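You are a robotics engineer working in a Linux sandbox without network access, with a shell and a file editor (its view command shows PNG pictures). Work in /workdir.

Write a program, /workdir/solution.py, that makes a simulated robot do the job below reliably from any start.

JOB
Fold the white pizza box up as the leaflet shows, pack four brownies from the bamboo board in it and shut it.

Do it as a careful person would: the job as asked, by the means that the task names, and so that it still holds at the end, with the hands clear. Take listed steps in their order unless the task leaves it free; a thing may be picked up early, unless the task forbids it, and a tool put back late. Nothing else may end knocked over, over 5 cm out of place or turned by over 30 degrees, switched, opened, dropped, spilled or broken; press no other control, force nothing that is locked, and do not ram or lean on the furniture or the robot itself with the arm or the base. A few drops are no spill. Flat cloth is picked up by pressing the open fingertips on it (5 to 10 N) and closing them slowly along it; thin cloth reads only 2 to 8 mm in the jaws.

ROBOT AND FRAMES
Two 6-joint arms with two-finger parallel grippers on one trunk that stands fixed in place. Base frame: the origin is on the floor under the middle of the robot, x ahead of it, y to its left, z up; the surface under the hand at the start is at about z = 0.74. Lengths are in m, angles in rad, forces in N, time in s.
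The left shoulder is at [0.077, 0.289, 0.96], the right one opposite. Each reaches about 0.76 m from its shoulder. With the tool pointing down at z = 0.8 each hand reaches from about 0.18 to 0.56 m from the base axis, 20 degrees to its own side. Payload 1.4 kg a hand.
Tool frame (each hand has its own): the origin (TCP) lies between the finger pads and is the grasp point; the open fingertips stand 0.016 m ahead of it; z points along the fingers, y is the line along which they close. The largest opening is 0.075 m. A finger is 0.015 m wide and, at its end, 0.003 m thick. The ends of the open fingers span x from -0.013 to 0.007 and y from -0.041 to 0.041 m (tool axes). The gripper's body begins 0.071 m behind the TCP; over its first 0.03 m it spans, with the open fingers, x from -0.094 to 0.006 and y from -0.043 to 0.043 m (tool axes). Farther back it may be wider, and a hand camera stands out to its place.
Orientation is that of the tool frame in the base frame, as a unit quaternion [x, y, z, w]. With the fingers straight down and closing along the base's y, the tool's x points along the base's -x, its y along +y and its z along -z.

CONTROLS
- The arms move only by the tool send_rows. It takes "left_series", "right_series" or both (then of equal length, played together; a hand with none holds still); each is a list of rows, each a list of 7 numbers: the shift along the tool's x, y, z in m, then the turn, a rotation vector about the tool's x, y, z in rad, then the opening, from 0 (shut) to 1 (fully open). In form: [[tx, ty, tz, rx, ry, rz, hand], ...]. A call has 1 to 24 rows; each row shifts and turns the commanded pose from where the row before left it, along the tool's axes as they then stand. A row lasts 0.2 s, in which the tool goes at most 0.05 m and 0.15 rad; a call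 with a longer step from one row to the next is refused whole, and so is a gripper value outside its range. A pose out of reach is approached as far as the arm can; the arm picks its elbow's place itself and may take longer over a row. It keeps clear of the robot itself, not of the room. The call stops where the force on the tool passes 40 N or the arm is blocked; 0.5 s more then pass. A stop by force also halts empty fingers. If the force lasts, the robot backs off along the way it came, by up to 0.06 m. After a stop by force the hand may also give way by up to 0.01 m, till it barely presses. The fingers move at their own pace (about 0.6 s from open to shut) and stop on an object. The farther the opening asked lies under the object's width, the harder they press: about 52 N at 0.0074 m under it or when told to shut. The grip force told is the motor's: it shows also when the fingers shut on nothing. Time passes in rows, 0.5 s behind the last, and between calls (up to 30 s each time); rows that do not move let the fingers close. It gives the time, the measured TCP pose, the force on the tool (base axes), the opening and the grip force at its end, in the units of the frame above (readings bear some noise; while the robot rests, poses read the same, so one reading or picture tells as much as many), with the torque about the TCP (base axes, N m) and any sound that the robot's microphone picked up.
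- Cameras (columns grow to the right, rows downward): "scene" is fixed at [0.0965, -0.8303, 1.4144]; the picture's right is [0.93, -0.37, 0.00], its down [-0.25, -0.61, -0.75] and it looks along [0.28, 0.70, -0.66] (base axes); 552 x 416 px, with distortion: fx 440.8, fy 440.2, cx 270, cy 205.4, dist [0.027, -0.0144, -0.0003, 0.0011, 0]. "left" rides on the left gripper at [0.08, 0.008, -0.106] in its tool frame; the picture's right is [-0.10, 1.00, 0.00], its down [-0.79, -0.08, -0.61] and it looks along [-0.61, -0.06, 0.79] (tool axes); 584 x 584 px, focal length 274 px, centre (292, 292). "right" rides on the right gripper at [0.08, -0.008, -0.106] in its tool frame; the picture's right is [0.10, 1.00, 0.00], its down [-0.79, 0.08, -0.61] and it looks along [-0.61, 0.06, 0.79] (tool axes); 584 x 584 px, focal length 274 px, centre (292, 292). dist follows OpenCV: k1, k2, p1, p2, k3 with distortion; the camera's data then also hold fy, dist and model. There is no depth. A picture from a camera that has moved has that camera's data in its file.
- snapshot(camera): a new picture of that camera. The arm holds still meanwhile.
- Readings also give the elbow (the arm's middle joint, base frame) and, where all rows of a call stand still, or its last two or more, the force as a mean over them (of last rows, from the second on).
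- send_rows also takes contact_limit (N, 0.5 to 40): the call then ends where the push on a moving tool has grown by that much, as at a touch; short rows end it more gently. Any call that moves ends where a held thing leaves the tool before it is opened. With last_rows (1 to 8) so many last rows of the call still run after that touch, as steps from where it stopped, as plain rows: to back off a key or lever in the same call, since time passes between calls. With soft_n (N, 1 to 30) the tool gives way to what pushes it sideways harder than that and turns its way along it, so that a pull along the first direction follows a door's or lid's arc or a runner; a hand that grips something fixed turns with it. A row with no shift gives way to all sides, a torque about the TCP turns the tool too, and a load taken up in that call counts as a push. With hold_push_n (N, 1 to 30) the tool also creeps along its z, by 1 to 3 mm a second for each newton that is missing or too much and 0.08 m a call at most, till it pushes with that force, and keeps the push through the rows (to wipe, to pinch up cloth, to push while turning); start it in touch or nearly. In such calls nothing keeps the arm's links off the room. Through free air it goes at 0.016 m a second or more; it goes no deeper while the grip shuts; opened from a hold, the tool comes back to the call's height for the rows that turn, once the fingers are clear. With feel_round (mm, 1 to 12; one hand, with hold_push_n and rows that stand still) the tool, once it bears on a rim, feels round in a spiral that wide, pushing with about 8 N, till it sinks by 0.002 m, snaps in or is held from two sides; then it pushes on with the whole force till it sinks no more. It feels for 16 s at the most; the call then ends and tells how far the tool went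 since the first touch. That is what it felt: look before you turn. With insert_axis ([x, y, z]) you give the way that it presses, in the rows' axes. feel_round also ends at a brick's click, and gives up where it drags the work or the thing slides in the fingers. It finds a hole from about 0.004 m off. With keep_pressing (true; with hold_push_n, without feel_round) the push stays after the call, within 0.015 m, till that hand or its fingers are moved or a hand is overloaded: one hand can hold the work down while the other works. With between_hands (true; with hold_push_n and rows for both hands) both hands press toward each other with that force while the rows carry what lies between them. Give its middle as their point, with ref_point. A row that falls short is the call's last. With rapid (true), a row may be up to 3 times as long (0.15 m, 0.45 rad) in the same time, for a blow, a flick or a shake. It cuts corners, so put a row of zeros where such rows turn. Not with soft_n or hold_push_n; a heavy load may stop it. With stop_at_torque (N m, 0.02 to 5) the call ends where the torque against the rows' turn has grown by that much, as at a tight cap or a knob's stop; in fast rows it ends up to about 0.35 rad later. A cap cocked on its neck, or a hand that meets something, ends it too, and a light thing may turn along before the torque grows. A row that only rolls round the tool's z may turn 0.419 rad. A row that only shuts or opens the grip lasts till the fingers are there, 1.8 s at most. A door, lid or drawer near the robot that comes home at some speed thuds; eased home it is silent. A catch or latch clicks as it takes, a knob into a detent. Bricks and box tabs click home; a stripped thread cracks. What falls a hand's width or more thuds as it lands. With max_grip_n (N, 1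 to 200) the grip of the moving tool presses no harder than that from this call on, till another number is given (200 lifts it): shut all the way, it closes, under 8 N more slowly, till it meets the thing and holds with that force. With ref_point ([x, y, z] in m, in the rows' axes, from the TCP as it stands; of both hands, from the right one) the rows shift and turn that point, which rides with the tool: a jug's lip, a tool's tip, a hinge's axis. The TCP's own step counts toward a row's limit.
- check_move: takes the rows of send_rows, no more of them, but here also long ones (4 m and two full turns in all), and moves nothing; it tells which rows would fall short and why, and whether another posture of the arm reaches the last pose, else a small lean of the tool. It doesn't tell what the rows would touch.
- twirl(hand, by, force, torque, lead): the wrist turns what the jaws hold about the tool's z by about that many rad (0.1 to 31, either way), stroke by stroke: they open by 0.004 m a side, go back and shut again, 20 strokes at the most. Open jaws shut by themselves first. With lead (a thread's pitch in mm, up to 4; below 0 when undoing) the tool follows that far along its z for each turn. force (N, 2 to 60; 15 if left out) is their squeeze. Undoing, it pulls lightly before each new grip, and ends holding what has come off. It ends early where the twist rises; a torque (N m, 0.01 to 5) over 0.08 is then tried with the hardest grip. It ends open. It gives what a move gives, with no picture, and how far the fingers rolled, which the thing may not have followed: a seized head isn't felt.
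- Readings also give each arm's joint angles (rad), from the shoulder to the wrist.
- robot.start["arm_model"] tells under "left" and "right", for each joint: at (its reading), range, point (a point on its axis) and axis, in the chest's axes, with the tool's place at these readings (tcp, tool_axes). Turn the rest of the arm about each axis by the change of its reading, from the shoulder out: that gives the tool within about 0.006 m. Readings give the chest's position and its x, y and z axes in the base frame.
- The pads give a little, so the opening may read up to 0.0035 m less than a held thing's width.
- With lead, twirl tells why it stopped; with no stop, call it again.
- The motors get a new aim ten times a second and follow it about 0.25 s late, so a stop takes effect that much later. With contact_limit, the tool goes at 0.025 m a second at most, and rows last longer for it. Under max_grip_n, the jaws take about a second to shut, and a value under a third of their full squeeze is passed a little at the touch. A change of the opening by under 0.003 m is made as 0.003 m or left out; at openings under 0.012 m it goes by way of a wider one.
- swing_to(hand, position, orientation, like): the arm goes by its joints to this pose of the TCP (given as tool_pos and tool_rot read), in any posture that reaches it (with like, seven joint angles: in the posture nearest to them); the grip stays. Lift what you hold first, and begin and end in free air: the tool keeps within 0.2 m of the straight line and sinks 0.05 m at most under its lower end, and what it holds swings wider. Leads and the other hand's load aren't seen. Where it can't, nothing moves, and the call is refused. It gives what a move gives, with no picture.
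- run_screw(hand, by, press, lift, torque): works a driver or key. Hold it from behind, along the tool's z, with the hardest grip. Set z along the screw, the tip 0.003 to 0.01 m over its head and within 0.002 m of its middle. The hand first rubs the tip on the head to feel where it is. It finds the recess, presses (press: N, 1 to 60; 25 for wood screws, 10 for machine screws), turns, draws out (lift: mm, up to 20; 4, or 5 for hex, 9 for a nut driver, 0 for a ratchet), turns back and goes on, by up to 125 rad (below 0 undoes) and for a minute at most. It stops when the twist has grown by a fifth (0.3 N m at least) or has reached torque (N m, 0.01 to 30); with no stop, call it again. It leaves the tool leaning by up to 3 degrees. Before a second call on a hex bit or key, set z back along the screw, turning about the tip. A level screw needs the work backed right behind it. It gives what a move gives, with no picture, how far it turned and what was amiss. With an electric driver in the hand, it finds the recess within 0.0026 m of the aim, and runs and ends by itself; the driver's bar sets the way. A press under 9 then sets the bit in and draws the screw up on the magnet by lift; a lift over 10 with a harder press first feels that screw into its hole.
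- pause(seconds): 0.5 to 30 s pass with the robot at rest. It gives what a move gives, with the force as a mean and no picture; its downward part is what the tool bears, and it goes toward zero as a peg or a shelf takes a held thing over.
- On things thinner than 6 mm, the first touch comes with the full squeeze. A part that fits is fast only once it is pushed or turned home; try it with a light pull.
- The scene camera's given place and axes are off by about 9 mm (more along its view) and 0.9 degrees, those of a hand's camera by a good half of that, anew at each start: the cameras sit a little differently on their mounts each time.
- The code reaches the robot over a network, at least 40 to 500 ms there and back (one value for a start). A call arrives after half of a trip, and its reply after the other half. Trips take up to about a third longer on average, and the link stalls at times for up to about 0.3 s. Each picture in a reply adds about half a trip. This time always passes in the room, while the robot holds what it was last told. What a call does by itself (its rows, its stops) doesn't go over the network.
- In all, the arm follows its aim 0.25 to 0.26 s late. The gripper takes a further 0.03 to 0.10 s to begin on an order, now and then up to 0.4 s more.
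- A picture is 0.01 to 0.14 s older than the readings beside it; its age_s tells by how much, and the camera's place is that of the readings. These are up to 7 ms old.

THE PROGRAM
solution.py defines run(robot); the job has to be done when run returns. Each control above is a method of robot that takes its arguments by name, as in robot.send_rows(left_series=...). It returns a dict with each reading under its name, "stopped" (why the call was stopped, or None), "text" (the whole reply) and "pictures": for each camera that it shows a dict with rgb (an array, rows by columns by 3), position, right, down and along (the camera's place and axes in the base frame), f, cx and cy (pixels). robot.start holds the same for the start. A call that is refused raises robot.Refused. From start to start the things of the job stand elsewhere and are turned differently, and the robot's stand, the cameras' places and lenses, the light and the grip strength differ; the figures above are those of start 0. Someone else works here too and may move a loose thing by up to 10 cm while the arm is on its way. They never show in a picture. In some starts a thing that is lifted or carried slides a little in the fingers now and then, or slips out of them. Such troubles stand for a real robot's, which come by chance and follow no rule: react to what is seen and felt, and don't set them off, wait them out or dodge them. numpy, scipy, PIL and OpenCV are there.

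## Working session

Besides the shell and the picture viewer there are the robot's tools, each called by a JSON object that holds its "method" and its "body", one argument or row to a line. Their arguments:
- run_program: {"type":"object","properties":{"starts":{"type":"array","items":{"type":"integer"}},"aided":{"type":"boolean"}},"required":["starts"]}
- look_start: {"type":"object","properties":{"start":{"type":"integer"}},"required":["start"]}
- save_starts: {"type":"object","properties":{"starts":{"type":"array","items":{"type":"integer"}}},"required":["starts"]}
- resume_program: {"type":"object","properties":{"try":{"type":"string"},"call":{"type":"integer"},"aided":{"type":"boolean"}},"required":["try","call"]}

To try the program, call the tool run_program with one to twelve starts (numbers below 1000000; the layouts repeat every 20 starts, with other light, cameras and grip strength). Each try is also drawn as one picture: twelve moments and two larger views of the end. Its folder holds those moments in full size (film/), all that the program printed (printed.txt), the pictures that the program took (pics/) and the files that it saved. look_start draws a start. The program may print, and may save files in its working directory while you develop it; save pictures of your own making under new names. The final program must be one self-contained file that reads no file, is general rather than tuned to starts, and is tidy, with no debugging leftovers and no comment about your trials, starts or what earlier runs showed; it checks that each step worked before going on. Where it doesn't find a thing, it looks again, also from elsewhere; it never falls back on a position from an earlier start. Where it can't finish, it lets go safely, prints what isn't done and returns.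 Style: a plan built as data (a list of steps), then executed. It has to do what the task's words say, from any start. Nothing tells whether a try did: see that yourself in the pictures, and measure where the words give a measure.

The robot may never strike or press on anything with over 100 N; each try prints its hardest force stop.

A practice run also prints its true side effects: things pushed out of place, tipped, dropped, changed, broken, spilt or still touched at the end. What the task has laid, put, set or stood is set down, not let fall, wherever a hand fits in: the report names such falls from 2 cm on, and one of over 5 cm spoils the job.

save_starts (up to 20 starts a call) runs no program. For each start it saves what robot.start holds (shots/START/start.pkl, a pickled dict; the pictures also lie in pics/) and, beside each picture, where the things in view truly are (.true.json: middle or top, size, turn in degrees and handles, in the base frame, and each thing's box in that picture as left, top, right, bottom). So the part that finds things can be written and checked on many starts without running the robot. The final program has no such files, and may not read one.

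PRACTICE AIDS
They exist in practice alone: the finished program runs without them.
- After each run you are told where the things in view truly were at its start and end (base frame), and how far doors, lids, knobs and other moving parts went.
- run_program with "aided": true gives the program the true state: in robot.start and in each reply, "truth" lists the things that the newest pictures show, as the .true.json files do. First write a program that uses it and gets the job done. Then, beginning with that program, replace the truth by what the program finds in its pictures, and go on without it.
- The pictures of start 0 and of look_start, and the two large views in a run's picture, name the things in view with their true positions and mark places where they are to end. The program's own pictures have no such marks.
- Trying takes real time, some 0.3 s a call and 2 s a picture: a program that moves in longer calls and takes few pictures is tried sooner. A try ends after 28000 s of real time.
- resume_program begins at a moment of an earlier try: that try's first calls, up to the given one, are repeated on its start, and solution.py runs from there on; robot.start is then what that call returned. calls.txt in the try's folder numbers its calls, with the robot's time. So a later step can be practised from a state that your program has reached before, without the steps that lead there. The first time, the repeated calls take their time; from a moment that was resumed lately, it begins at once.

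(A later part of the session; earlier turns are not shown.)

```bash
cd /workdir; cat p/75_ears.py p/80_front.py tools/hook.py
```

```text
# ---------------------------------------------------------------- side walls and ears

FIRST_PLACE = (385, -205)
# For each ear: the hand that folds it, its attitude, where the other hand holds the floor, and a safe place nearby.
EARS = {'near back ear': ('right', att(-90, 0, 2), 'front', (att(-90), (-40, -150, 110))),
        'far back ear': ('right', att(-90, -60, 4), 'near', (att(-90), (60, -150, 110))),
        'far front ear': ('right', att(90, 70, 10), 'near', (att(90), (95, -125, 100))),
        'near front ear': ('left', att(-88, -85, 18), 'back', (att(-88, -85, 18), (-90, 150, 110)))}


def raise_wall(rig, name):
    centre(rig, *FIRST_PLACE)
    raise_flap(rig, name)


class Ear:
    """The moves of a hand around one ear; each is a command and an opening."""

    def __init__(self, rig, name):
        side, self.axes = EARS[name][:2]
        self.rig, self.hand, self.name, self.wall = rig, getattr(rig, side), name, PANELS[name][0]
        self.mirror = vec(1 if 'far' in name else -1, 1 if 'front' in name else -1)
        self.outer = np.sign(self.axes[0, 1]) * self.mirror[0]

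    def touch(self, side, width, ear, wall, height, gap=0, lift=0):
        """One finger, `height` above its end, meets the ear's top edge at these fold angles."""
        folds = {self.name: ear, self.wall: wall}
        place = self.rig.place(self.name, self.mirror * (133, 125.2), folds=folds) + lift * UP
        way = (self.axes.T @ (self.rig.normal(self.name, folds) * (1, 1, 0)))[:2]
        way /= np.linalg.norm(way)
        half = vec(3.5 + 0.39 * height, 1.25 + 0.165 * height)
        point = vec(7 - half[0], side * (width / 2 + half[1])) + way * (half @ np.abs(way) + gap)
        return self.hand.aim(self.axes, place, np.r_[point, 16 - height]), width

    def jaws(self, inside, outside, along):
        """The jaws astride the wall, between these distances from the box's middle."""
        return self.hand.aim(self.axes, np.r_[self.mirror * ((inside + outside) / 2, along), 26]), outside - inside

    def play(self, *moves, stride=9):
        self.hand.go(*[aim for aim, _ in moves], opening=[width for _, width in moves], stride=stride)

    def look(self):
        must_look(self.hand, pairs(span(self.name, 0, 112), span(self.wall, 44, 64)), moved=3)
        return self.rig.folds[self.name], self.rig.folds[self.wall]

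    def sweep(self, ear, wall):
        """Pushes the ear past square with the back of the outer finger."""
        side = self.outer
        self.play(self.touch(side, 40, ear, wall, 28, 8), stride=15)
        self.play(*[self.touch(side, 40, angle, np.interp(angle, (0, 20), (wall, 70)), np.interp(angle, (0, 45), (28, 20)))
                    for angle in (0, 10, 20, 30, 45, 60, 75, 90, 105, 120) if angle > ear - 10])
        self.play(self.touch(side, 40, 95, 65, 20), self.touch(side, 40, 70, 60, 20, 4),
                  self.touch(side, 40, 70, 60, 20, 4, 50))
        self.rig.folds[self.name] = max(ear, 64)

    def crease(self, ear, wall):
        """Draws the ear round with the inner finger and pinches it flat to its wall, so that it rests square."""
        side = -self.outer
        self.play(self.touch(side, 30, ear, wall, 25, 10, 45), self.touch(side, 30, ear, wall, 25, 10), stride=15)
        self.play(*[self.touch(side, width, angle, 65, 25) for width, angle in ((50, 75), (62, 90), (66, 105))
                    if angle > ear], self.jaws(56, 120, 64), self.jaws(66, 112, 55))
        self.play(self.jaws(78, 110, 52), self.jaws(88, 108, 50), self.jaws(92, 106, 50))
        self.hand.grip(8, 14)
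        self.play(self.jaws(70, 112, 55), self.jaws(56, 120, 64), self.touch(side, 64, 100, 60, 25),
                  self.touch(side, 55, 85, 60, 25, 5), self.touch(side, 55, 85, 60, 25, 5, 55), stride=15)
        self.rig.folds[self.name] = 92


def fold_ear(rig, name):
    ear, (pin, nearby) = Ear(rig, name), EARS[name][2:]
    centre(rig, *FIRST_PLACE)
    park(rig, ear.hand.side)
    with pinned(rig, pin):
        over = ear.touch(ear.outer, 40, rig.folds[name], rig.folds[ear.wall], 28, 8, 55)[0]
        ear.hand.travel(ear.hand.aim(*nearby), over, opening=40, max_grip_n=10)
        for _ in range(5):
            angle, wall = ear.look()
            if angle > 80:
                break
            (ear.sweep if angle < 52 else ear.crease)(angle, wall)
        else:
            raise Setback(f'the {name} did not stay folded in')
        ear.hand.travel(ear.hand.aim(*nearby), PARKED[ear.hand.side])


# ---------------------------------------------------------------- the front wall

SECOND_PLACE = (380, -155)


def spring(angle, lever):
    """The force with which a wall's crease resists at this angle and distance from it."""
    return 7 * min(angle, 0.38 * angle + 8) / lever


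def curl_inner_wall(rig):
    """Breaks in the rim's two creases while the front wall still lies flat."""
    centre(rig, *FIRST_PLACE)
    raise_flap(rig, 'inner wall')
    centre(rig, *FIRST_PLACE)
    fold_over(rig, 'inner wall', 78)


def raise_front(rig):
    """Hooks a fingertip under the curled rim to lift the front wall, then gets behind it and bends it past upright."""
    hand, axes, sideways = rig.left, att(0, -90, 30), -15
    point = pad(np.sign(axes[1, 1]), OPEN)

    def rim(angle):
        return rig.place('inner', (sideways, 146.5), folds={'front': angle}) + 2.5 * axes[:, 2]

    def face(angle, depth):
        if angle < 60:
            return rig.place('front', (sideways, 139.7), folds={'front': angle}) + depth * axes[:, 2]
        return rig.place('front', (sideways, 139.7 - depth), folds={'front': angle})

    def near(place, ahead=0, above=0):
        return hand.aim(axes, place + (0, ahead, above), point)

    def lifting(place, angle, inward, lever=50):
        return hand.aim(axes, place, point, rx(angle) @ (0, -inward, spring(angle, lever)))

    def by_rim(start):
        hand.go(near(rim(start), 8, 3))
        hand.go(near(rim(start), 8, -1.5), near(rim(start), -1, -1.5), lifting(rim(start) - (0, 1, 1), 0, 4), stride=3)
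        hand.go(*[lifting(rim(angle), angle, 4) for angle in between(start, 50, 10)], stride=5)
        hand.go(*[near(rim(angle), ahead) for angle, ahead in ((40, 4), (30, 10), (20, 15))], near(rim(20), 15, 30))
        rig.folds['front'] = max(start, 20)

    def by_face(start):
        depth = min(13, face(start, 0)[2] - 3)
        hand.go(near(face(start, depth), 15), near(face(start, depth)), stride=8)
        hand.go(*[lifting(face(angle, depth), angle, 1.5) for angle in np.linspace(start, 55, 7)],
                *[lifting(face(angle, depth), angle, 1.5, 40) for angle in (65, 75, 85, 95, 105)], stride=4)
        hand.go(*[near(face(angle, depth)) for angle in (90, 75, 60, 50)], near(face(50, depth), 15),
                near(face(50, depth), 15, 50))
        rig.folds['front'] = 45

    centre(rig, *FIRST_PLACE)
    with pinned(rig, 'middle', 26):
        hand.travel(near(rim(rig.folds['front']), 10, 70), opening=OPEN, max_grip_n=200)
        for _ in range(6):
            hand.go(near(rim(rig.folds['front']), 15, 30))
            must_look(hand, span('front', 0, 60, 3), moved=3)
            if rig.folds['front'] > 33:
                break
            (by_rim if rig.folds['front'] < 12 else by_face)(rig.folds['front'])
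        else:
            raise Setback('the front wall did not come up')
        hand.shift(50 * UP)
        park(rig, 'left')


def near_wall_grip(hand, width, inset, height=0, force=0):
    axes = att(-90, -90, 20)
    return hand.aim(axes, vec(inset - 86.5, 25, CARD + height), pad(np.sign(axes[0, 1]), width), -force * UP)


def hold_near_wall(hand):
    hand.travel(near_wall_grip(hand, 50, 5, 75), opening=50, max_grip_n=200)
    hand.go(near_wall_grip(hand, 50, 5, 45))
    must_look(hand)
    hand.go(near_wall_grip(hand, 50, 5, 3), stride=15)
    way = ((42, 5), (34, 4), (26, 4), (18, 3), (10, 2), (3, 1.4))
    hand.go(*[near_wall_grip(hand, width, inset, 2) for width, inset in way], opening=[42, 34, 26, 18, 10, 0],
            max_grip_n=20)
    hand.grip(0, 20)
    hand.go(near_wall_grip(hand, 3, 1.4, 0, 8))


def release_near_wall(hand):
    hand.go(near_wall_grip(hand, 3, 1.4, 3), near_wall_grip(hand, 24, 12, 4), opening=[0, 24], max_grip_n=200)
    hand.go(near_wall_grip(hand, 24, 12, 85), stride=20)


def press_back_ears(rig):
    """The right hand stands the far wall up by its back ear and bears on both back ears, which holds both walls."""
    hand, axes, width, start = rig.right, att(-90, 90, 42), 60, rig.folds['far wall']
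    point = vec(-13.5, np.sign(axes[0, 1]) * (width / 2 + 10.2), -4)

    def on_ear(angle, height=0, force=0):
        place = rig.place('far back ear', (127.5, -135.2), -1.4, {'far wall': angle})
        return hand.aim(axes, vec(place[0], -90, place[2] + height), point, -force * UP)

    hand.travel(on_ear(start, 40), opening=width, max_grip_n=200)
    must_look(hand, moved=3)
    hand.go(on_ear(start, 10), on_ear(start), stride=8)
    hand.go(*[on_ear(angle, 0, 5 + 0.15 * (angle - start)) for angle in [start, *between(start, 90, 8), 90]], stride=4)
    hand.go(hand.aim(axes, vec(0, -90, 42), point * (1, 0, 1), -28 * UP), stride=5)
    rig.folds.update({'far wall': 90, 'near wall': 90})


ROLLING = att(0, 0, 22)


def roll_inner_wall(rig):
    """The left hand stands the front wall up, and its inner finger draws the inner wall down over the ears."""
    hand, side, sideways, start = rig.left, np.sign(ROLLING[1, 1]), -30, rig.folds['front']

    def behind(angle, gap=0, height=0, loaded=False):
        corner = max((rig.place(panel, (sideways, v), folds={'front': angle})
                      for panel, v in (('front', 139.7), ('rim', 146.5))), key=lambda place: place[1])
        push = rx(angle) @ (0, -2, spring(angle, 50)) * loaded
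        return hand.aim(ROLLING, corner + (0, gap, height), pad(side, OPEN, 5), push)

    def roll(*way, **options):
        hand.go(*[hand.aim(rx(-tilt) @ ROLLING, vec(sideways, 93, height), pad(side, width), vec(0, -inward, -down))
                  for height, tilt, width, inward, down in way], opening=[leg[2] for leg in way], stride=5, turn=4,
                **options)

    hand.travel(behind(start, 6, 80), opening=OPEN, max_grip_n=200)
    must_look(hand, moved=3)
    hand.go(behind(start, 6), behind(start), stride=12)
    hand.go(*[behind(angle, loaded=True) for angle in [*np.linspace(start, 90, 10), 90]], stride=5)
    roll((40, 10, 75, 7, 1.5), (40, 25, 75, 7, 1.5), (40, 40, 75, 7, 1.5))
    roll((40, 40, 62, 7, 1.5), (40, 40, 52, 7, 1.5), (40, 40, 52, 7, 1.5), max_grip_n=30)
    roll((40, 30, 49, 7, 1.5), (40, 20, 46, 6, 2))
    roll((40, 10, 44, 5, 3), (39, 0, 42, 4, 4))
    roll((30, 0, 37, 3, 5), (22, 0, 29, 3, 5))
    roll((16, 0, 20, 2, 5), (14, 0, 15, 2, 5))
    roll((13, 0, 9, 1, 3), (13, 0, 9, 1, 3), max_grip_n=12)
    hand.grip(0, 12)
    rig.folds.update(front=90, rim=90, inner=90)


def seat_tabs(rig):
    """The right hand leaves the ears and presses on the rim until the tabs click home."""
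    hand, axes, clicks = rig.right, att(-70, 145, 15), rig.clicks
    way = [hand.aim(axes, vec(95, -40, 85)), hand.aim(axes, vec(85, 40, 78))]

    def on_rim(height, force=0):
        return hand.aim(axes, vec(66, 86.5, height), TIP, -force * UP)

    hand.go(hand.aim(hand.pose[:3, :3], hand.where()), hand.aim(hand.pose[:3, :3], hand.where() + 8 * UP), stride=5)
    hand.shift((0, -10, 45))
    hand.travel(*way, on_rim(72), opening=0, max_grip_n=10)
    must_look(hand, moved=3)
    hand.go(on_rim(58), on_rim(53), stride=5)
    for force in (6, 12, 18, 24, 30):
        hand.go(on_rim(52 - force / 12, force), stride=3)
    hand.go(on_rim(52), on_rim(58), stride=4)
    hand.go(on_rim(80))
    hand.travel(*way[::-1])


def lock_front(rig):
    centre(rig, *SECOND_PLACE)
    park(rig, 'right')
    hold_near_wall(rig.left)
    press_back_ears(rig)
    release_near_wall(rig.left)
    roll_inner_wall(rig)
    seat_tabs(rig)
    park(rig, 'right')
    rig.left.grip(22)
    rig.left.go(front_grip(rig.left, 0, 70), opening=30, stride=15)
    must_look(rig.left)


def front_grip(hand, tilt=0, height=0, force=0):
    """Astride the front wall, with the box tipped forward about its front edge by `tilt`."""
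    edge, tipped = vec(0, 92.9, 0), rx(-tilt)
    return hand.aim(tipped @ ROLLING, edge + tipped @ (vec(-30, 88.1, 15 + height) - edge), TIP, -force * UP)


import pickle as _pk, sys as _sys, base64 as _b64, traceback as _tb
_KEY={'far wall':'left side','near wall':'right side','far front ear':'left front ear','near front ear':'right front ear','far back ear':'left back ear','near back ear':'right back ear','front':'front wall','rim':'wall top','inner':'inner wall','back':'back wall','lid':'lid','far wing':'left lid wing','near wing':'right lid wing','flap':'lid flap'}
_SH=dict(zip(_KEY,'F N Ff Nf Fb Nb fr rim in bk lid Fw Nw flap'.split()))
class _D: log=[]; n=0; ang=dict.fromkeys(_KEY,0.); shown={}; truth=[]; box=None; shots=[]; states={}; data=[]; step=''; t=0; gauge=None
def say(*a): _D.log.append(' '.join(map(str,a))); open('log.txt','w').write('\n'.join(_D.log)+'\n')
def fmt(v,d=0): return '('+','.join(f'{k:.{d}f}' for k in v).replace('-0,','0,')+')'
def _news():
    now={_SH[k]:f'{v:.0f}'.replace('-0','0') for k,v in _D.ang.items()}
    if _D.box: b=_D.box; now['box']=f"{fmt(np.array(b['centre'][:2])*1000)}{(b['yaw']+360)%360-180:.0f}"+(f"t{b['tilt']}" if b['tilt'] else '')
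    out=' '.join(f'{k}={v}' for k,v in now.items() if v!=_D.shown.get(k,'0')); _D.shown.update(now); return out
def _caller():
    f=_sys._getframe(2); own=('play','roll','pinned','go','grip','shift','travel','settle','send','land','look','must_look','hover','_send','_look','_obs','<listcomp>','ease_off','servo')
    first=None
    while f and f.f_code.co_name in own:
        if f.f_code.co_name in('travel','settle','land','grip','ease_off','servo'): first=f.f_code.co_name
        f=f.f_back
    return (first+':' if first else '')+f.f_code.co_name[:9]
class _Robot:
    def __init__(s,r): s.r=r; s.start=r.start; s.Refused=r.Refused; s.note(r.start)
    def note(s,r):
        _D.truth=r.get('truth') or []; th={t['name'].replace('white pizza box ',''):t for t in _D.truth}; _D.t=r.get('time',_D.t)
        _D.ang.update({k:th[v]['now'] for k,v in _KEY.items() if v in th}); _D.box=th.get('white pizza box',_D.box); _D.live={k for k,v in _KEY.items() if v in th}; return r
    def __getattr__(s,k):
        def f(**kw):
            r=s.note(getattr(s.r,k)(**kw)); _D.n+=1
            x=[l for l in r['text'].split('\n') if not l.startswith(('left_','right_','chest','time','left joints','right joints','stops so'))]
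            if x and k=='send_rows': say('   !',' / '.join(x)[:200])
            return r
        return f
_aim0=Hand.aim
def _aim(s,axes,place,point=TIP,push=(0,0,0)): s._pt=point; s._pl=np.array(place,float); s._ax=axes; return _aim0(s,axes,place,point,push)
Hand.aim=_aim
_send0=Rig.send
def _send(g,rows,**kw):
    c=_caller()
    try: _send0(g,rows,**kw)
    finally:
        for h in rows:
            p=h.where(getattr(h,'_pt',TIP)); _D.data.append((_D.step,c,h.side,h.commanded,h.read_pose,h.joints,h.read('ft_force'),h.read('torque')))
            if (not c.startswith(('travel','land','ease_off','settle')) or VERBOSE or c.startswith('travel') and np.linalg.norm(h.force)>6):
                e=f"e{fmt(p-h._pl)} r{fmt(np.degrees(rotvec(h.pose[:3,:3]@h._ax.T)))}" if hasattr(h,'_pl') else ''
                say(f"{_D.n} {c} {h.side[0].upper()}{fmt(p)} {e} F{fmt(h.force)} w{h.width:.0f} g{h.read('grip_force'):.0f} |",_news())
Rig.send=_send
_snap0=Hand.snap
def _snap(s):
    r=_snap0(s); _D.cur=dict(n=_D.n,step=_D.step,cam=s.side,png=cv2.imencode('.png',r[0]['rgb'])[1],pic={k:v for k,v in r[0].items() if k!='rgb'},last={k:v for k,v in s.rig.reply.items() if k not in('pictures','truth')},truth=_D.truth,ang=dict(_D.ang),live=_D.live,box=_D.box)
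    _D.shots.append(_D.cur); return r
Hand.snap=_snap
_obs0=World.observe
def _obs(w,side,camera_at,view,doubts=()):
    before=w.state[:3].copy(); f0=dict(w.folds)
    if not _D.step.startswith('survey'): _D.cur.update(state=w.state.copy(),cov=w.covariance[:3,:3].copy(),folds=f0,doubts=doubts)
    m=_obs0(w,side,camera_at,view,doubts); bad=''
    if not _D.step.startswith('survey'):
        _D.cur.update(after=w.state[:3].copy(),est=dict(w.folds))
        if _D.truth: bad=' '.join(f'{_SH[k]}~{w.folds[k]:.0f}/{_D.ang[k]:.0f}' for k in _KEY if abs(w.folds[k]-_D.ang[k])>3 and k in _D.live)
        else: bad=' '.join(f'{_SH[k]}~{w.folds[k]:.0f}' for k in _KEY if abs(w.folds[k]-f0[k])>2.5)
        say(f'{_D.n} look {side[0].upper()}',f'{m.found:.0f}/{m.sought:.0f} s{m.surprise:.0f}' if m else 'FAILED','d'+fmt(w.state[:3]-before),'sd'+fmt(np.sqrt(np.diag(w.covariance)[:3]),1),bad,'|',_news())
        if TRUE_FOLDS: w.folds.update({k:max(v,0) for k,v in _D.ang.items()})
    elif not m or m.found<0.85*m.sought or m.surprise>15: say('survey',side,f'{m.found:.0f}/{m.sought:.0f} s{m.surprise:.0f}' if m else 'FAILED')
    return m
World.observe=_obs
def _keep(g): return _b64.b64encode(_pk.dumps(dict(model=g._model,state=g.world.state.tolist(),cov=g.world.covariance.tolist(),folds={k:float(v) for k,v in g.world.folds.items()},hands=[(h.commanded.tolist(),float(h.opening)) for h in g.hands],reads=[h.read_pose.tolist() for h in g.hands],ang=_D.ang,memo=getattr(g,'memo',None)))).decode()
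def peek(rig,*cams):
    for c in cams or ('scene',): rig.robot.snapshot(camera=c)
    say('   ',_news())
    if TRUE_FOLDS: rig.world.folds.update({k:max(v,0) for k,v in _D.ang.items()})
def _begin(robot):
    r=_Robot(robot); S=None
    if STATE:
        now=r.pause(seconds=0.5)
        S=min((_pk.loads(_b64.b64decode(k)) for k in STATE),key=lambda S:sum(np.abs(np.array(c)[:3,3]-np.array(now[h+'_tool_pos'])*1000).sum() for h,c in zip(('left','right'),S.get('reads') or [c for c,o in S['hands']])))
        r.start={**now,'arm_model':S['model']}
    g=Rig(r); g._model=r.start['arm_model']
    if S:
        g.world.state=np.array(S['state']); g.world.covariance=np.array(S['cov']); g.world.folds=S['folds']; _D.ang={**S['ang'],**{k:_D.ang[k] for k in _D.live}}
        for h,(c,o) in zip(g.hands,S['hands']): h.commanded=np.array(c); h.opening=o
        if S['memo'] is not None: g.memo=S['memo']
    return g
def _mark(g,name):
    _D.step=name; _D.states[_D.n]=_keep(g); say('==',name,f'@{_D.n} t{_D.t:.0f}')
def _end(g):
    _mark(g,'end'); peek(g); _D.states['n']=_D.n
    for k in ('states','shots','data'): _pk.dump(getattr(_D,k),open(k+'.pkl','wb'))
def run(robot):
    g=_begin(robot)
    try:
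        for step in STEPS: _mark(g,' '.join(map(str,(step[0].__name__,*step[1:])))); step[0](g,*step[1:])
    except Setback as e: say('SETBACK',e)
    except Exception: say(_tb.format_exc()[-700:])
    _end(g)
STATE=None; TRUE_FOLDS=True; VERBOSE=False
```

```bash
cd /workdir; cat w/ctl.py w/s5.py w/s6.py tools/dry.py tools/lib.py; cat tmp/t2.py
```

```text
KEY={'far':'left side','near':'right side','far front ear':'left front ear','near front ear':'right front ear','far back ear':'left back ear','near back ear':'right back ear','front':'front wall','rim':'wall top','inner':'inner wall','back':'back wall','lid':'lid','far wing':'left lid wing','near wing':'right lid wing','flap':'lid flap'}
SHORT=dict(zip(KEY,'F N Ff Nf Fb Nb fr rim in bk lid Fw Nw flap'.split()))
KP=A([250,250,150,20,14,12.])
class Hand:
    hold=(DOWN,None)
    def __init__(s,g,name,M):
        s.g=g; s.name=name; s.arm=Arm(MODEL[name],CHEST); s.M=M; s.d=np.zeros(3); s.Re=np.eye(3)
        s.cmd=s.pose(); s.opening=s.width if s.width>1 else 0; s.pt=TIP
    def read(s,k): return s.g.last[s.name+'_'+k]
    def pose(s): return T(Rot.from_quat(s.read('tool_rot')).as_matrix(),s.read('tool_pos'))
    @property
    def width(s): return s.read('width')*1000
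    @property
    def q(s): return A(s.read('joint angles'))[[0,1,3,4,5,6]]
    def force(s): return s.g.B[:3,:3].T@A(s.g.last.get(s.name+'_mean force',s.read('ft_force')))
    def torque(s): return s.g.B[:3,:3].T@A(s.read('torque'))
    def true(s):
        P=s.pose(); return np.linalg.inv(s.g.B)@T(s.Re@P[:3,:3],P[:3,3]+s.d)
    def where(s,pt=TIP): return xf(s.true(),A(pt)/1000)*1000
    def at(s,Rm,p,pt=TIP,push=None):
        X=s.g.B@T(Rm,(A(p)-Rm@pt)/1000); P=T(s.Re.T@X[:3,:3],X[:3,3]-s.d); s.pt=pt
        if push is None: return P
        q,_=s.arm.ik(P,s.q); _,J,_=s.arm.fk(q,True); F=s.g.B[:3,:3]@A(push,float)
        d=J@(J.T@np.r_[F,np.cross(P[:3,:3]@pt/1000,F)]/KP)
        return T(cv2.Rodrigues(d[3:])[0]@P[:3,:3],P[:3,3]+d[:3])
    def rows(s,poses,opening=None,step=30,turn=7.5,start=None):
        """(pose, opening) for each row on the way through the poses."""
        out=[]; cur=s.cmd if start is None else start; ops=np.broadcast_to(s.opening if opening is None else opening,len(poses))
        for P,o in zip(poses,ops):
            d=P[:3,3]-cur[:3,3]; rv=Rot.from_matrix(cur[:3,:3].T@P[:3,:3]).as_rotvec()
            n=max(1,int(np.ceil(max(np.linalg.norm(d)*1000/step,np.degrees(np.linalg.norm(rv))/turn)-1e-6)))
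            out+=[(T(cur[:3,:3]@Rot.from_rotvec(rv*i/n).as_matrix(),cur[:3,3]+d*i/n),float(o)) for i in range(1,n+1)]; cur=P
        return out
    def series(s,rows):
        out=[]
        for P,o in rows:
            D=np.linalg.inv(s.cmd)@P; out.append([*map(float,D[:3,3]),*map(float,Rot.from_matrix(D[:3,:3]).as_rotvec()),float(np.clip(o/75,0,1))]); s.cmd=P; s.opening=o
        return out
    def go(s,poses,opening=None,step=30,turn=7.5,tag=None,**kw):
        if isinstance(poses,np.ndarray): poses=[poses]
        s.g.send({s:s.rows(poses,opening,step,turn)},tag,**kw)
    def grip(s,opening,force=200,tag=None,n=1): s.go([s.cmd]*n,opening,tag=tag,max_grip_n=force)
    def shift(s,d,**kw):
        P=s.cmd.copy(); P[:3,3]+=s.g.B[:3,:3]@A(d)/1000; s.go(P,**kw)
    def back(s,mm,**kw): s.go(s.cmd@T(np.eye(3),[0,0,-mm/1000]),**kw)
    def path(s,P,start):
        """Poses along the straight line in joint space to P."""
        q0=s.arm.ik(start,s.q)[0]; q1,m=s.arm.ik(P)
        if m<0: say('unreachable',s.name,fmt(P[:3,3],3),fmt(np.degrees(q1)),m); raise Stop()
        out=[]; prev=start
        for t in np.linspace(0,1,101)[1:-1]:
            X=s.arm.fk(q0+t*(q1-q0))
            if np.linalg.norm(X[:3,3]-prev[:3,3])>0.035 or np.linalg.norm(cv2.Rodrigues(prev[:3,:3].T@X[:3,:3])[0])>0.11: out.append(X); prev=X
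        return out+[P]
    def travel(s,*Ps,opening=None,**kw):
        rows=[]; cur=s.cmd
        for P in Ps: rows+=s.rows(s.path(P,cur),opening,49,8.5,cur); cur=P
        s.g.send({s:rows},**kw)
    def sync(s):
        P=s.pose(); s.g.note(s.g.r.swing_to(hand=s.name,position=P[:3,3].tolist(),orientation=Rot.from_matrix(P[:3,:3]).as_quat().tolist())); s.cmd=P
    def look(s,name=None):
        g=s.g; p=g.snap(s.name,name); X=s.true()
        r=fit(p,X@s.M,g.ang,sig=(0.004,0.03),reach=(20,14,9,6,4,3,3),pivot=X[:3,3])
        if r is None: say('  look failed'); return
        Xw=g.B@r['C']@np.linalg.inv(s.M); P=s.pose()
        if r['n']>0.4*r['of'] and np.abs(Xw[:3,3]-P[:3,3]).max()<0.012: s.d=Xw[:3,3]-P[:3,3]; s.Re=Xw[:3,:3]@P[:3,:3].T
        if g.verbose or r['n']<0.6*r['of']: say('  look',s.name,r['n'],r['of'],fmt(r['x'][:3]*1000,1),fmt(np.degrees(r['x'][3:]),1),'sd',fmt(np.sqrt(np.diag(r['cov'])[:3])*1000,1))
    def show(s,tag=''):
        g=s.g; e=g.B[:3,:3].T@(s.pose()[:3,3]-s.cmd[:3,3])*1000
        say(f"[{g.n}] {tag} {s.name[0].upper()}{fmt(s.where(s.pt))} e{fmt(e)} F{fmt(s.force())} w{s.width:.0f} g{s.read('grip_force'):.0f} |",g.news())
STATE=None
STATES={}
DATA=[]
SHOTS=[]
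class Rig:
    verbose=False; step=''
    def __init__(g,robot):
        g.r=robot; g.n=0; g.ang={}; g.shown={}; g.truth={}; g.brownies=[]; fresh=robot.start['time']<0.1
        g.B=A(STATE['B']) if STATE and 'B' in STATE else np.eye(4)
        g.note(robot.start if fresh else robot.pause(seconds=0.5)); g.snap('scene')
        g.L,g.R=[Hand(g,h,A(MOUNT[h])) for h in ('left','right')]
        for h in (g.L,g.R):
            if fresh: h.M=calibrate_mount(robot.start['pictures'][h.name],h.pose(),h.width/1000)[0]
            elif STATE: h.__dict__.update({k:(A(v) if k!='hold' else (A(v[0]),A(v[1]))) for k,v in STATE[h.name].items()}); h.opening=float(h.opening)
            else: h.sync()
        if STATE: g.ang={**STATE['ang'],**g.ang}
    def keep(g):
        L=lambda v:np.round(v,6).tolist() if v is not None else 0
        if hasattr(g,'R'): STATES[g.n]={**{h.name:{'cmd':L(h.cmd),'d':L(h.d),'Re':L(h.Re),'M':L(h.M),'opening':L(h.opening),'hold':[L(h.hold[0]),L(h.hold[1])]} for h in (g.L,g.R)},'ang':dict(g.ang),'B':L(g.B)}
    def note(g,r,moved=True):
        if moved: g.last=r
        g.n+=1; th=r.get('truth') or []; g.truth={t['name'].replace('white pizza box ',''):t for t in th}
        g.ang.update({k:g.truth[v]['now'] for k,v in KEY.items() if v in g.truth})
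        g.brownies=[t for t in th if t['name']=='brownie']; g.keep()
    def peek(g,*cams):
        for c in cams: g.snap(c)
        say('   ',g.news())
    def box(g):
        th=g.truth; src=[];dst=[]; F=panel_frames(g.ang); b=th.get('white pizza box'); ax=[]
        if b and b['tilt']>1: return
        if b: src.append([0,0]); dst.append(b['centre'][:2]); ax.append(b['yaw']+180)
        for n in ('far','near','back','front','lid','flap','rim','inner'):
            if KEY[n] in th:
                t=th[KEY[n]]; src.append(xf(F[n],A([*BLANK[n][1],1.4])/1000)[:2]); dst.append(t['pivot'][:2]); ax.append(np.degrees(np.angle(complex(*t['axis'][:2])/complex(*BLANK[n][2]))))
        if not src: return
        src=A(src)@[1,1j]; dst=A(dst)@[1,1j]; z=((dst-dst.mean())*np.conj(src-src.mean())).sum()+0.002*np.exp(1j*np.radians(ax)).sum()*np.sign(np.cos(np.radians(ax))).mean(); z/=abs(z); o=dst.mean()-z*src.mean()
        g.B=T(rz(np.degrees(np.angle(z))),[o.real,o.imag,0.74])
    def news(g):
        b=g.truth.get('white pizza box'); now={SHORT[k]:f'{v:.0f}'.replace('-0','0') for k,v in g.ang.items()}
        if b: now['box']=f"{fmt(A(b['centre'])*1000-[0,0,740])}{(b['yaw']+360)%360-180:.0f}t{b['tilt']}"
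        out=' '.join(f'{k}={v}' for k,v in now.items() if v!=g.shown.get(k,'0')); g.shown.update(now); return out
    def snap(g,c,name=None):
        r=g.r.snapshot(camera=c); g.note(r,False); g.box(); p=r['pictures'][c]
        if c!='scene' and hasattr(g,'R'):
            h=g.L if c=='left' else g.R
            SHOTS.append(dict(n=g.n,step=g.step,cam=c,png=cv2.imencode('.png',p['rgb'])[1],pic={k:v for k,v in p.items() if k!='rgb'},last={k:v for k,v in g.last.items() if k not in('pictures','truth')},truth=r.get('truth'),B=g.B,ang=dict(g.ang),M=h.M,d=h.d,Re=h.Re,cmd=h.cmd))
        if name: pickle.dump(dict(pic=p,last={k:v for k,v in g.last.items() if k!='pictures'},truth=r.get('truth'),B=g.B,ang=dict(g.ang)),open(name+'.pkl','wb'))
        return p
    def send(g,rows,tag=None,**kw):
        n=max(map(len,rows.values())); rows={h:r+r[-1:]*(n-len(r)) for h,r in rows.items()}
        while n:
            g.note(g.r.send_rows(**{h.name+'_series':h.series(r[:24]) for h,r in rows.items()},**kw)); text=g.last['text']; done=min(n,24)
            DATA.extend((h.name,h.cmd,h.pose(),h.q,A(h.read('ft_force')),A(h.read('torque'))) for h in rows)
            x=[l for l in text.split('\n') if not l.startswith(('left_','right_','chest','time','left joints','right joints','stops so'))]
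            if x: say('   !',' / '.join(x)[:200])
            if g.last['stopped'] and 'left the tool' in text:
                done=int(re.search(r'row (\d+)',text)[1])-1
                for h in (g.L,g.R):
                    if h not in rows: rows[h]=[(h.cmd,h.opening)]*n
                    h.cmd=h.pose()
                lead={h:h.rows([r[done][0]],r[done][1],12,4) for h,r in rows.items()}; k=max(map(len,lead.values()))
                rows={h:lead[h]+lead[h][-1:]*(k-len(lead[h]))+r[done+1:] for h,r in rows.items()}; n+=k-done-1; continue
            if g.last['stopped'] or 'out of reach' in text:
                for h in rows: h.show(tag)
                for h in (g.L,g.R): h.cmd=h.pose()
                raise Stop()
            rows={h:r[done:] for h,r in rows.items()}; n-=done
        if tag is not None:
            for h in rows: h.show(tag)
    def servo(g,legs,gain=0.8,tag=None,bias=None,**kw):
        """Each leg gives some hands (attitude, place, tool point, push, opening); what a hand lags is added to its next aim."""
        bias={} if bias is None else bias
        for leg in legs:
            g.send({h:h.rows([h.at(Rm,A(p)+bias.get(h,0),pt,push)],w,5,3) for h,(Rm,p,pt,push,w) in leg.items()},tag,**kw)
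            for h,(Rm,p,pt,push,w) in leg.items(): bias[h]=np.clip(bias.get(h,0)+gain*(A(p)-h.where(pt)),-25,25)
        return bias
def run(robot):
    g=Rig(robot)
    try:
        for step in STEPS:
            g.keep(); g.step=' '.join(map(str,(step[0].__name__,*step[1:]))); say('==',step[0].__name__,*step[1:],f'@{g.n}'); step[0](g,*step[1:])
    except Exception as e: say('STOPPED',repr(e))
    g.snap('scene','end'); say(f'[{g.n}] end',g.news()); pickle.dump(STATES,open('states.pkl','wb')); pickle.dump(SHOTS,open('shots.pkl','wb')); pickle.dump(DATA,open('data.pkl','wb'))
def front_pose(g,deg=0,dz=0,F=0,dv=0,u=-30):
    E=A([0,92.9,0]); Q=rx(-deg); return g.L.at(Q@att(0,0,22),E+Q@(A([u,88.1,15+dz])-E)+[0,dv,0],TIP,[0,0,-F])
def hold_front(g):
    h=g.L; g.snap('scene'); h.travel(front_pose(g,0,70),opening=34,max_grip_n=200); h.look(); h.go(front_pose(g),step=15); h.grip(0,15,tag='pinch')
def drag(g,to):
    h=g.L; g.B=T(rz(to[2]),[to[0],to[1],0.74]); h.go(front_pose(g),step=8,turn=2,tag='drag'); g.snap('scene'); h.show()
def drop_front(g):
    h=g.L; h.go([h.cmd]*2,30,max_grip_n=200); h.shift([0,0,75],tag='up')
def mix(a,b,n): return list(np.linspace(a,b,n+1)[1:])
def lift_lid(g):
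    L,R=g.L,g.R; g.snap('scene'); Rm=att(-105,75,45)
    def at(b,l,out=1): p=on_panel(g,'lid',(0,-288),out,back=b,lid=l); p[2]=max(p[2],35); return R.at(Rm,p,A([7,0,16]))
    R.travel(R.at(att(-80,70,15),[0,-365,120]),opening=0,max_grip_n=10)
    L.go([front_pose(g,d) for d in (5,10,15)],turn=3,tag='tilt')
    R.go([R.at(att(-100,70,35),[0,-345,40]),R.at(Rm,[0,-310,35]),R.at(Rm,[0,-283,35])],step=15,tag='under')
    L.go([front_pose(g,d) for d in (10,5,0)]+[front_pose(g,0,0,4)],turn=3,tag='level'); g.peek('scene','right')
    R.go([at(*p) for p in mix((5,5),(45,13),5)],step=15,tag='lift'); g.peek('scene','right','left')
    R.go([at(*p) for p in mix((45,13),(82,16),5)],step=15,tag='lift'); g.peek('scene','right','left')
    R.go([at(*p) for p in mix((82,16),(40,6),5)]+[at(36,4,25)],step=20,tag='off'); g.peek('scene','right','left')
NOSE=A([3,0,16])
def hold_rim(g):
    L=g.L; Lm=att(0,-90,50); g.snap('scene')
    L.travel(L.at(Lm,[0,115,100]),opening=0,max_grip_n=10); L.look(); L.go([L.at(Lm,[0,87,62]),L.at(Lm,[0,87,54])],step=8,tag='at')
    L.go(L.at(Lm,[0,87,53],push=[0,0,-20]),step=4,tag='press'); g.peek('left')
def shut(g):
    R=g.R; g.snap('scene'); b0,l0=g.ang['back'],g.ang['lid']
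    def at(b,l,s,t,w,out=1.5):
        F=max(0,min(l-l0,13+0.38*(l-13)))*7/s; az=np.interp(t,[42,55],[90,70])
        return R.at(att(az-90,az,t),on_panel(g,'lid',(0,-140-s),out,back=b,lid=l),pad(1,w+3),F*normal(g,'lid',back=b,lid=l))
    R.travel(at(b0,l0,140,55,0,25),opening=0); R.go(at(b0,l0,140,55,0),step=10,tag='behind')
    def leg(*P,**kw): R.go([at(*p) for p in P],[p[4] for p in P],step=10,turn=4,max_grip_n=200,**kw); g.peek('scene','left')
    way=[(b0,l0,140,55,0),(90,15,110,55,0),(90,22,75,55,30),(90,32,55,52,64),(90,48,52,46,64),(90,62,50,41,64)]
    for a,b in zip(way,way[1:]): leg(*mix(a,b,4),tag='push')
    g.snap('scene','c0'); g.snap('left','c1'); g.snap('right','c2')
def fixd(g): g.R.d=A([-1.5,-2,-0.4])/1000
def tuck(g,r=22):
    L,R=g.L,g.R; Lm=att(0,-90,50); l0,f0=g.ang['lid'],g.ang['flap']; Rm=att(0,90,41)
    def spot(l,f,out=2): return on_panel(g,'flap',(0,-313.4-r),out,back=90,lid=l,flap=f)
    def leg(l,f):
        F=max(0,f-f0)*2.2/r*normal(g,'flap',back=90,lid=l,flap=f)
        return {L:(Lm,spot(l,f),TIP,F,0),R:(Rm,[0,-93.5,32],pad(-1,64),[0,-F[1],-2],64)}
    L.go([L.at(Lm,[0,87,53]),L.at(Lm,[0,92,60])],step=5); L.go([L.at(Lm,[0,135,80]),L.at(Lm,[0,125,135])],step=15,tag='round'); g.peek('scene','left')
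    l0=g.ang['lid']
    if l0>72: raise Stop()
    L.go([L.at(Lm,spot(l0,f0,15)),L.at(Lm,spot(l0,f0))],step=8,tag='on')
    bias=g.servo([leg(*p) for p in mix((l0,f0),(68,80),3)],tag='tuck'); g.peek('scene','left')
    g.servo([leg(*p) for p in mix((68,80),(72,106),4)],tag='tuck',bias=bias); g.peek('scene','left')
    g.servo([leg(*p) for p in mix((72,106),(81,103),4)],tag='tuck',bias=bias); g.peek('scene','left'); g.snap('left','t0'); say(bias.values())
    g.send({L:L.rows([L.at(Lm,spot(81,90)+[0,0,2]),L.at(Lm,spot(81,90,20)+[0,0,10])],0,4),R:R.rows([R.at(Rm,[0,-93.5,32],pad(-1,64))],64,4)},'off'); g.peek('scene','left')
def press_lid(g):
    L,R=g.L,g.R; Lm=att(0,-90,30)
    L.go([L.at(Lm,[0,105,105]),L.at(Lm,[0,65,100])],step=15); L.go([L.at(Lm,[0,68,75]),L.at(Lm,[0,70,62],push=[0,0,-3]),L.at(Lm,[0,70,52],push=[0,0,-6])],step=4,tag='down'); g.peek('scene')
    L.go(L.at(Lm,[0,70,51],push=[0,0,-15]),step=4,tag='press'); g.peek('scene')
    L.go([L.at(Lm,[0,70,52]),L.at(Lm,[0,80,120])],step=10,tag='off'); R.shift([0,-10,5]); R.back(100); g.peek('scene'); g.note(g.r.pause(seconds=20)); g.peek('scene','left','right')
CARRY=att(-90,-90,35)
def pack(g,slot):
    h=g.L; h.travel(T(CARRY,[0.38,0.11,0.90]),opening=68,max_grip_n=200); g.snap('left')
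    b=min([t for t in g.brownies if t['centre'][1]>-0.04],key=lambda t:t['centre'][1]); yaw=(b['yaw']+45)%90-45
    W=np.linalg.inv(g.B)@T(rz(yaw),b['centre']); Rw=W[:3,:3]@CARRY; c=W[:3,3]*1000; tip=A([0,-3,-5.])
    h.travel(h.at(Rw,c+tip+[0,0,45])); g.snap('left'); h.go([h.at(Rw,c+tip+[0,0,12]),h.at(Rw,c+tip)],step=12,tag='at'); h.grip(0,3,tag='grip')
    h.go(h.at(Rw,c+tip+[0,0,15]),step=8); h.go([h.at(Rw,c+tip+[0,0,48]),h.at(CARRY,[slot[0],110,68])],step=20,tag='carry'); h.look()
    h.go([h.at(CARRY,[slot[0],slot[1]-3,66]),h.at(CARRY,[slot[0],slot[1]-3,20])],step=15); g.snap('left'); h.go(h.at(CARRY,[slot[0],slot[1]-3,7]),step=5,tag='down')
    h.go([h.cmd]*2,h.width+9,tag='open',max_grip_n=200); h.go(h.at(CARRY,[slot[0],slot[1]+15,85]),step=15); g.snap('left')
    say([(fmt(xf(np.linalg.inv(g.B),A(t['centre']))*1000),t['yaw'],t['tilt']) for t in g.brownies if t['centre'][1]<-0.04])
def repinch(g): g.L.go(front_pose(g,0,70),30,step=15)
def let_rim(g): L=g.L; L.go([L.at(att(0,-90,50),[0,87,53]),L.at(att(0,-90,50),[0,92,62])],step=5); L.shift([0,20,50])
def check(g,n): g.snap(hand(g,n).name); say(g.news())
def lift_r(g): lift(g.R,70)
PACK=[(pack,(33,-33)),(pack,(-33,-33)),(pack,(33,33)),(pack,(-33,33))]
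exec(open('/workdir/tools/lib.py').read())
def gap(a,b):
    d=np.linalg.norm(a[:,None,:3]-b[None,:,:3],axis=2)-a[:,None,3]-b[None,:,3]; i=np.unravel_index(d.argmin(),d.shape); return d[i],i
def panel_gap(sp,poses,names):
    out={}
    for n in names:
        p=apply(inverse(poses[n]),sp[:,:3]); c=A(PANELS[n][3]); nm=(np.roll(c,-1,0)-c)[:,::-1]*(1,-1)*_handed(c); nm=nm/np.linalg.norm(nm,axis=1)[:,None]
        o=np.maximum((p[:,:2]@nm.T-(c*nm).sum(1)).max(1),0); out[n]=(np.hypot(o,p[:,2]-1.4)-1.4-sp[:,3])
    return out
class Fake:
    def __init__(s,k=0):
        s.start={k:v for k,v in start(k).items() if k!='pictures'}; s.P={h:pose_of(s.start,h) for h in ARMS}; s.q={h:joints_of(s.start,h) for h in ARMS}; s.w={h:75. for h in ARMS}; s.worst={}; s.n=0; s.trace=[]; s.sp={}
        for h in ARMS: s.upd(h)
    def upd(s,h):
        s.q[h],m=ARMS[h].solve(s.P[h],s.q[h]); s.sp[h]=ARMS[h].spheres(s.q[h],s.P[h],s.w[h]); return m
    def note(s,k,v,x=''):
        if v<s.worst.get(k,(1e9,))[0]: s.worst[k]=(round(float(v)),s.who,x)
    def reply(s):
        r={'text':'','stopped':None}
        for h in ARMS:
            q=np.zeros(7); q[JOINTS]=s.q[h]; r.update({h+'_tool_pos':s.P[h][:3,3]/1000,h+'_tool_rot':Rot.from_matrix(s.P[h][:3,:3]).as_quat(),h+'_joint angles':q,h+'_width':s.w[h]/1000,h+'_ft_force':np.zeros(3),h+'_torque':np.zeros(3),h+'_grip_force':0})
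        return r
    def send_rows(s,left_series=None,right_series=None,**kw):
        f=sys._getframe(1)
        while f.f_code.co_name in('send','go','travel','grip','shift','play','roll','settle','<listcomp>'): f=f.f_back
        s.who=f'{f.f_code.co_name}:{f.f_lineno}'; s.n+=1
        for i in range(len(left_series or right_series)):
            for h,S in (('left',left_series),('right',right_series)):
                if S is None: continue
                r=A(S[i]); assert np.linalg.norm(r[:3])<=0.05 and np.linalg.norm(r[3:6])<=0.15,(s.who,r)
                s.P[h]=s.P[h]@frame(rotation(r[3:6]),r[:3]*1000); s.w[h]=r[6]*75; m=s.upd(h); sp=s.sp[h]
                s.note('joint '+h[0],np.degrees(m),fmt(np.degrees(s.q[h]))); big=sp[sp[:,3]>16]; s.note('table '+h[0],(big[:,2]-big[:,3]-740).min())
                k=sp[:39]; s.note('platform '+h[0],(np.hypot(np.maximum(k[:,0]-180,0),np.maximum(k[:,2]-890,0))-k[:,3]).min())
                k=sp; s.note('leaflet '+h[0],(620+0.3*(k[:,2]-740)-k[:,0]-k[:,3]).min())
            g,i=gap(s.sp['left'],s.sp['right']); s.note('arms',g,(int(i[0]),int(i[1]))); s.trace.append((s.who,{h:s.P[h] for h in ARMS},dict(s.w),dict(s.sp)))
        return s.reply()
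    def pause(s,seconds): return s.reply()
class _M: found=sought=100; seen=lambda s,n:100
Hand.look=lambda s,*a,**k:_M()
Arm.command=lambda s,p,e,f:p
Arm.true_pose=lambda s,q,e,l=0:s.forward(q)[0]
Bearing.land=lambda s,st,f:s.hand.go(s.hand.aim(*st))
Bearing.go=lambda s,sts,push,lead_in=(),**o:s.hand.go(*[s.hand.aim(*st) for st in sts],**{'stride':5,'turn':3,**o})
def rig_at(x,y,yaw=0,**folds):
    g=Rig(Fake()); g.world.state[:3]=x,y,yaw; g.folds.update({k.replace('_',' '):v for k,v in folds.items()}); park(g,'left','right'); g.robot.worst={}; g.robot.trace=[]; return g
def trial(g,fn,*a,lim=15):
    g.robot.worst={}; g.robot.trace=[]
    try: fn(g,*a)
    except Setback as e: print('SETBACK',e)
    print(fn.__name__,*a,{k:v for k,v in g.robot.worst.items() if v[0]<lim or k=='arms'})
import os,sys,glob,pickle,time; os.chdir('/workdir')
for _f in sorted(glob.glob('/workdir/p/*.py')): exec(compile(open(_f).read(),_f,'exec'))
from PIL import Image
from scipy.spatial.transform import Rotation as Rot
np.set_printoptions(precision=2,suppress=True,linewidth=200); A=np.array
def fmt(v,d=0): return '('+','.join(f'{k:.{d}f}' for k in v)+')'
def start(k): return pickle.load(open(f'/workdir/shots/{k}/start.pkl','rb'))
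_s=start(0); ARMS={h:Arm(_s['arm_model'][h],frame(A(_s['chest axes']).T,A(_s['chest position'])*1000)) for h in ('left','right')}
def pose_of(last,h): return frame(Rot.from_quat(last[h+'_tool_rot']).as_matrix(),A(last[h+'_tool_pos'])*1000)
def joints_of(last,h): return ARMS[h].solve(pose_of(last,h),A(last[h+'_joint angles'])[JOINTS])[0]
def shots(run):
    S=pickle.load(open(f'/workdir/runs/{run}/shots.pkl','rb'))
    for s in S: s['pic']['rgb']=cv2.imdecode(s['png'],1)
    return S
def overlay(view,m,k=1):
    im=view.rgb.astype(np.uint8).copy(); im[view.clear<0.5]=im[view.clear<0.5]//2+A([0,0,70],np.uint8); im=cv2.resize(im,None,fx=k,fy=k)
    if m is None or not m.sought: return im
    o=Outline(m.folds,m.camera[:3,3]); px=view.project(o,m.camera[None],slice(None))[0][0]
    for j in np.flatnonzero(m.weights>0): cv2.circle(im,tuple(np.rint((px[j]+.5)*k-.5).astype(int).tolist()),1,(0,200,0) if m.hits[j] else (255,0,0),-1)
    return im
def sheet(ims,cols,scale=1):
    ims=[cv2.resize(i,None,fx=scale,fy=scale,interpolation=cv2.INTER_AREA) for i in ims]; H=max(i.shape[0] for i in ims); W=max(i.shape[1] for i in ims)
    o=np.zeros((H*-(-len(ims)//cols),W*cols,3),np.uint8)
    for n,i in enumerate(ims): o[n//cols*H:n//cols*H+i.shape[0],n%cols*W:n%cols*W+i.shape[1]]=i
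    Image.fromarray(o).save('/workdir/tmp/a.png')
def see(w,h,pic,last):
    q=joints_of(last,h); M=inverse(pose_of(last,h))@camera_pose(pic); cam=lambda e:ARMS[h].true_pose(q,e)@nudged(M,e[11:])
    sp=np.vstack([ARMS[k].spheres(joints_of(last,k),ARMS[k].true_pose(joints_of(last,k),w.errors(k)),last[k+'_width']*1000) for k in ARMS])
    sp[:,:3]=apply(inverse(cam(w.errors(h))),sp[:,:3]); return View(pic,sp),cam,M
exec(open('tools/dry.py').read())
from contextlib import nullcontext
pinned=lambda *a:nullcontext()
rng=np.random.default_rng(0)
def search(g,side,folds_list,vr,ur=45,n=2500):
    other='left' if side=='right' else 'right'
    T=[t[3][other] for t in g.robot.trace if not t[0].startswith('park')]; T=np.vstack(T[::3]); T=T[np.unique(np.rint(T/8),axis=0,return_index=True)[1]]
    big=T[:,3]>41; T[big,3]+=12
    PP=[panel_poses({**g.folds,**f}) for f in folds_list]; names=[k for k in NAMES if 'wall' in k or 'ear' in k or k in('rim','inner')]
    def ev(x):
        face,t,u,v,az=x; w=0; axes=att(face,az,t); P=g.world.box@frame(axes,vec(u,v,2.8)-axes@TIP)
        q,m=ARMS[side].solve(P); m2=ARMS[side].solve(P@frame(np.eye(3),(0,0,-70)))[1]
        if min(m,m2)<0.17: return -99,
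        sp=ARMS[side].spheres(q,P,w); k=sp[:39]; pl=(np.hypot(np.maximum(k[:,0]-180,0),np.maximum(k[:,2]-890,0))-k[:,3]).min()
        b=k.copy(); b[:,:3]=apply(inverse(g.world.box),k[:,:3]); pg=min(a.min() for p in PP for a in panel_gap(b,p,names).values())
        sp[sp[:,3]>41,3]+=12; ga=gap(sp,T)[0]
        return min(ga,60)+min(0,pg-8)*4+min(0,pl-15)*4-abs(t)*0.3-0.1*np.hypot(u,v)+w*0.05,round(ga),round(pg),round(pl),round(np.degrees(min(m,m2)))
    for x in C[side]: print('   ',x,ev(x)[1:])
C={'left':[(-15,32,0,42,-90),(-15,35,-10,45,-80),(-92,41,-20,0,-42),(-92,44,-20,0,-42),(-92,42,-20,20,-42),(-60,40,-20,30,-60),(-40,40,-20,40,-70),(-60,40,0,40,-75)],'right':[(5,27,5,-45,85),(5,32,5,-28,85),(-20,30,5,-28,75),(-47,28,5,-25,55),(-30,35,10,-30,80),(-90,35,0,-28,90)]}
g=rig_at(385,-205,0,far_wall=54,near_wall=54)
for e,side,vr in (('near back ear','left',(-30,62)),('far back ear','left',(-30,62)),('far front ear','left',(-60,50)),('near front ear','right',(-55,40))):
    trial(g,fold_ear,e); w=PANELS[e][0]; search(g,side,[{e:a,w:b} for a in (0,60,90,120) for b in (54,75)],vr)
g.folds.update(rim=43,inner=43); trial(g,raise_front); search(g,'right',[{'front':a} for a in (0,60,105)],(-30,20),30)
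```

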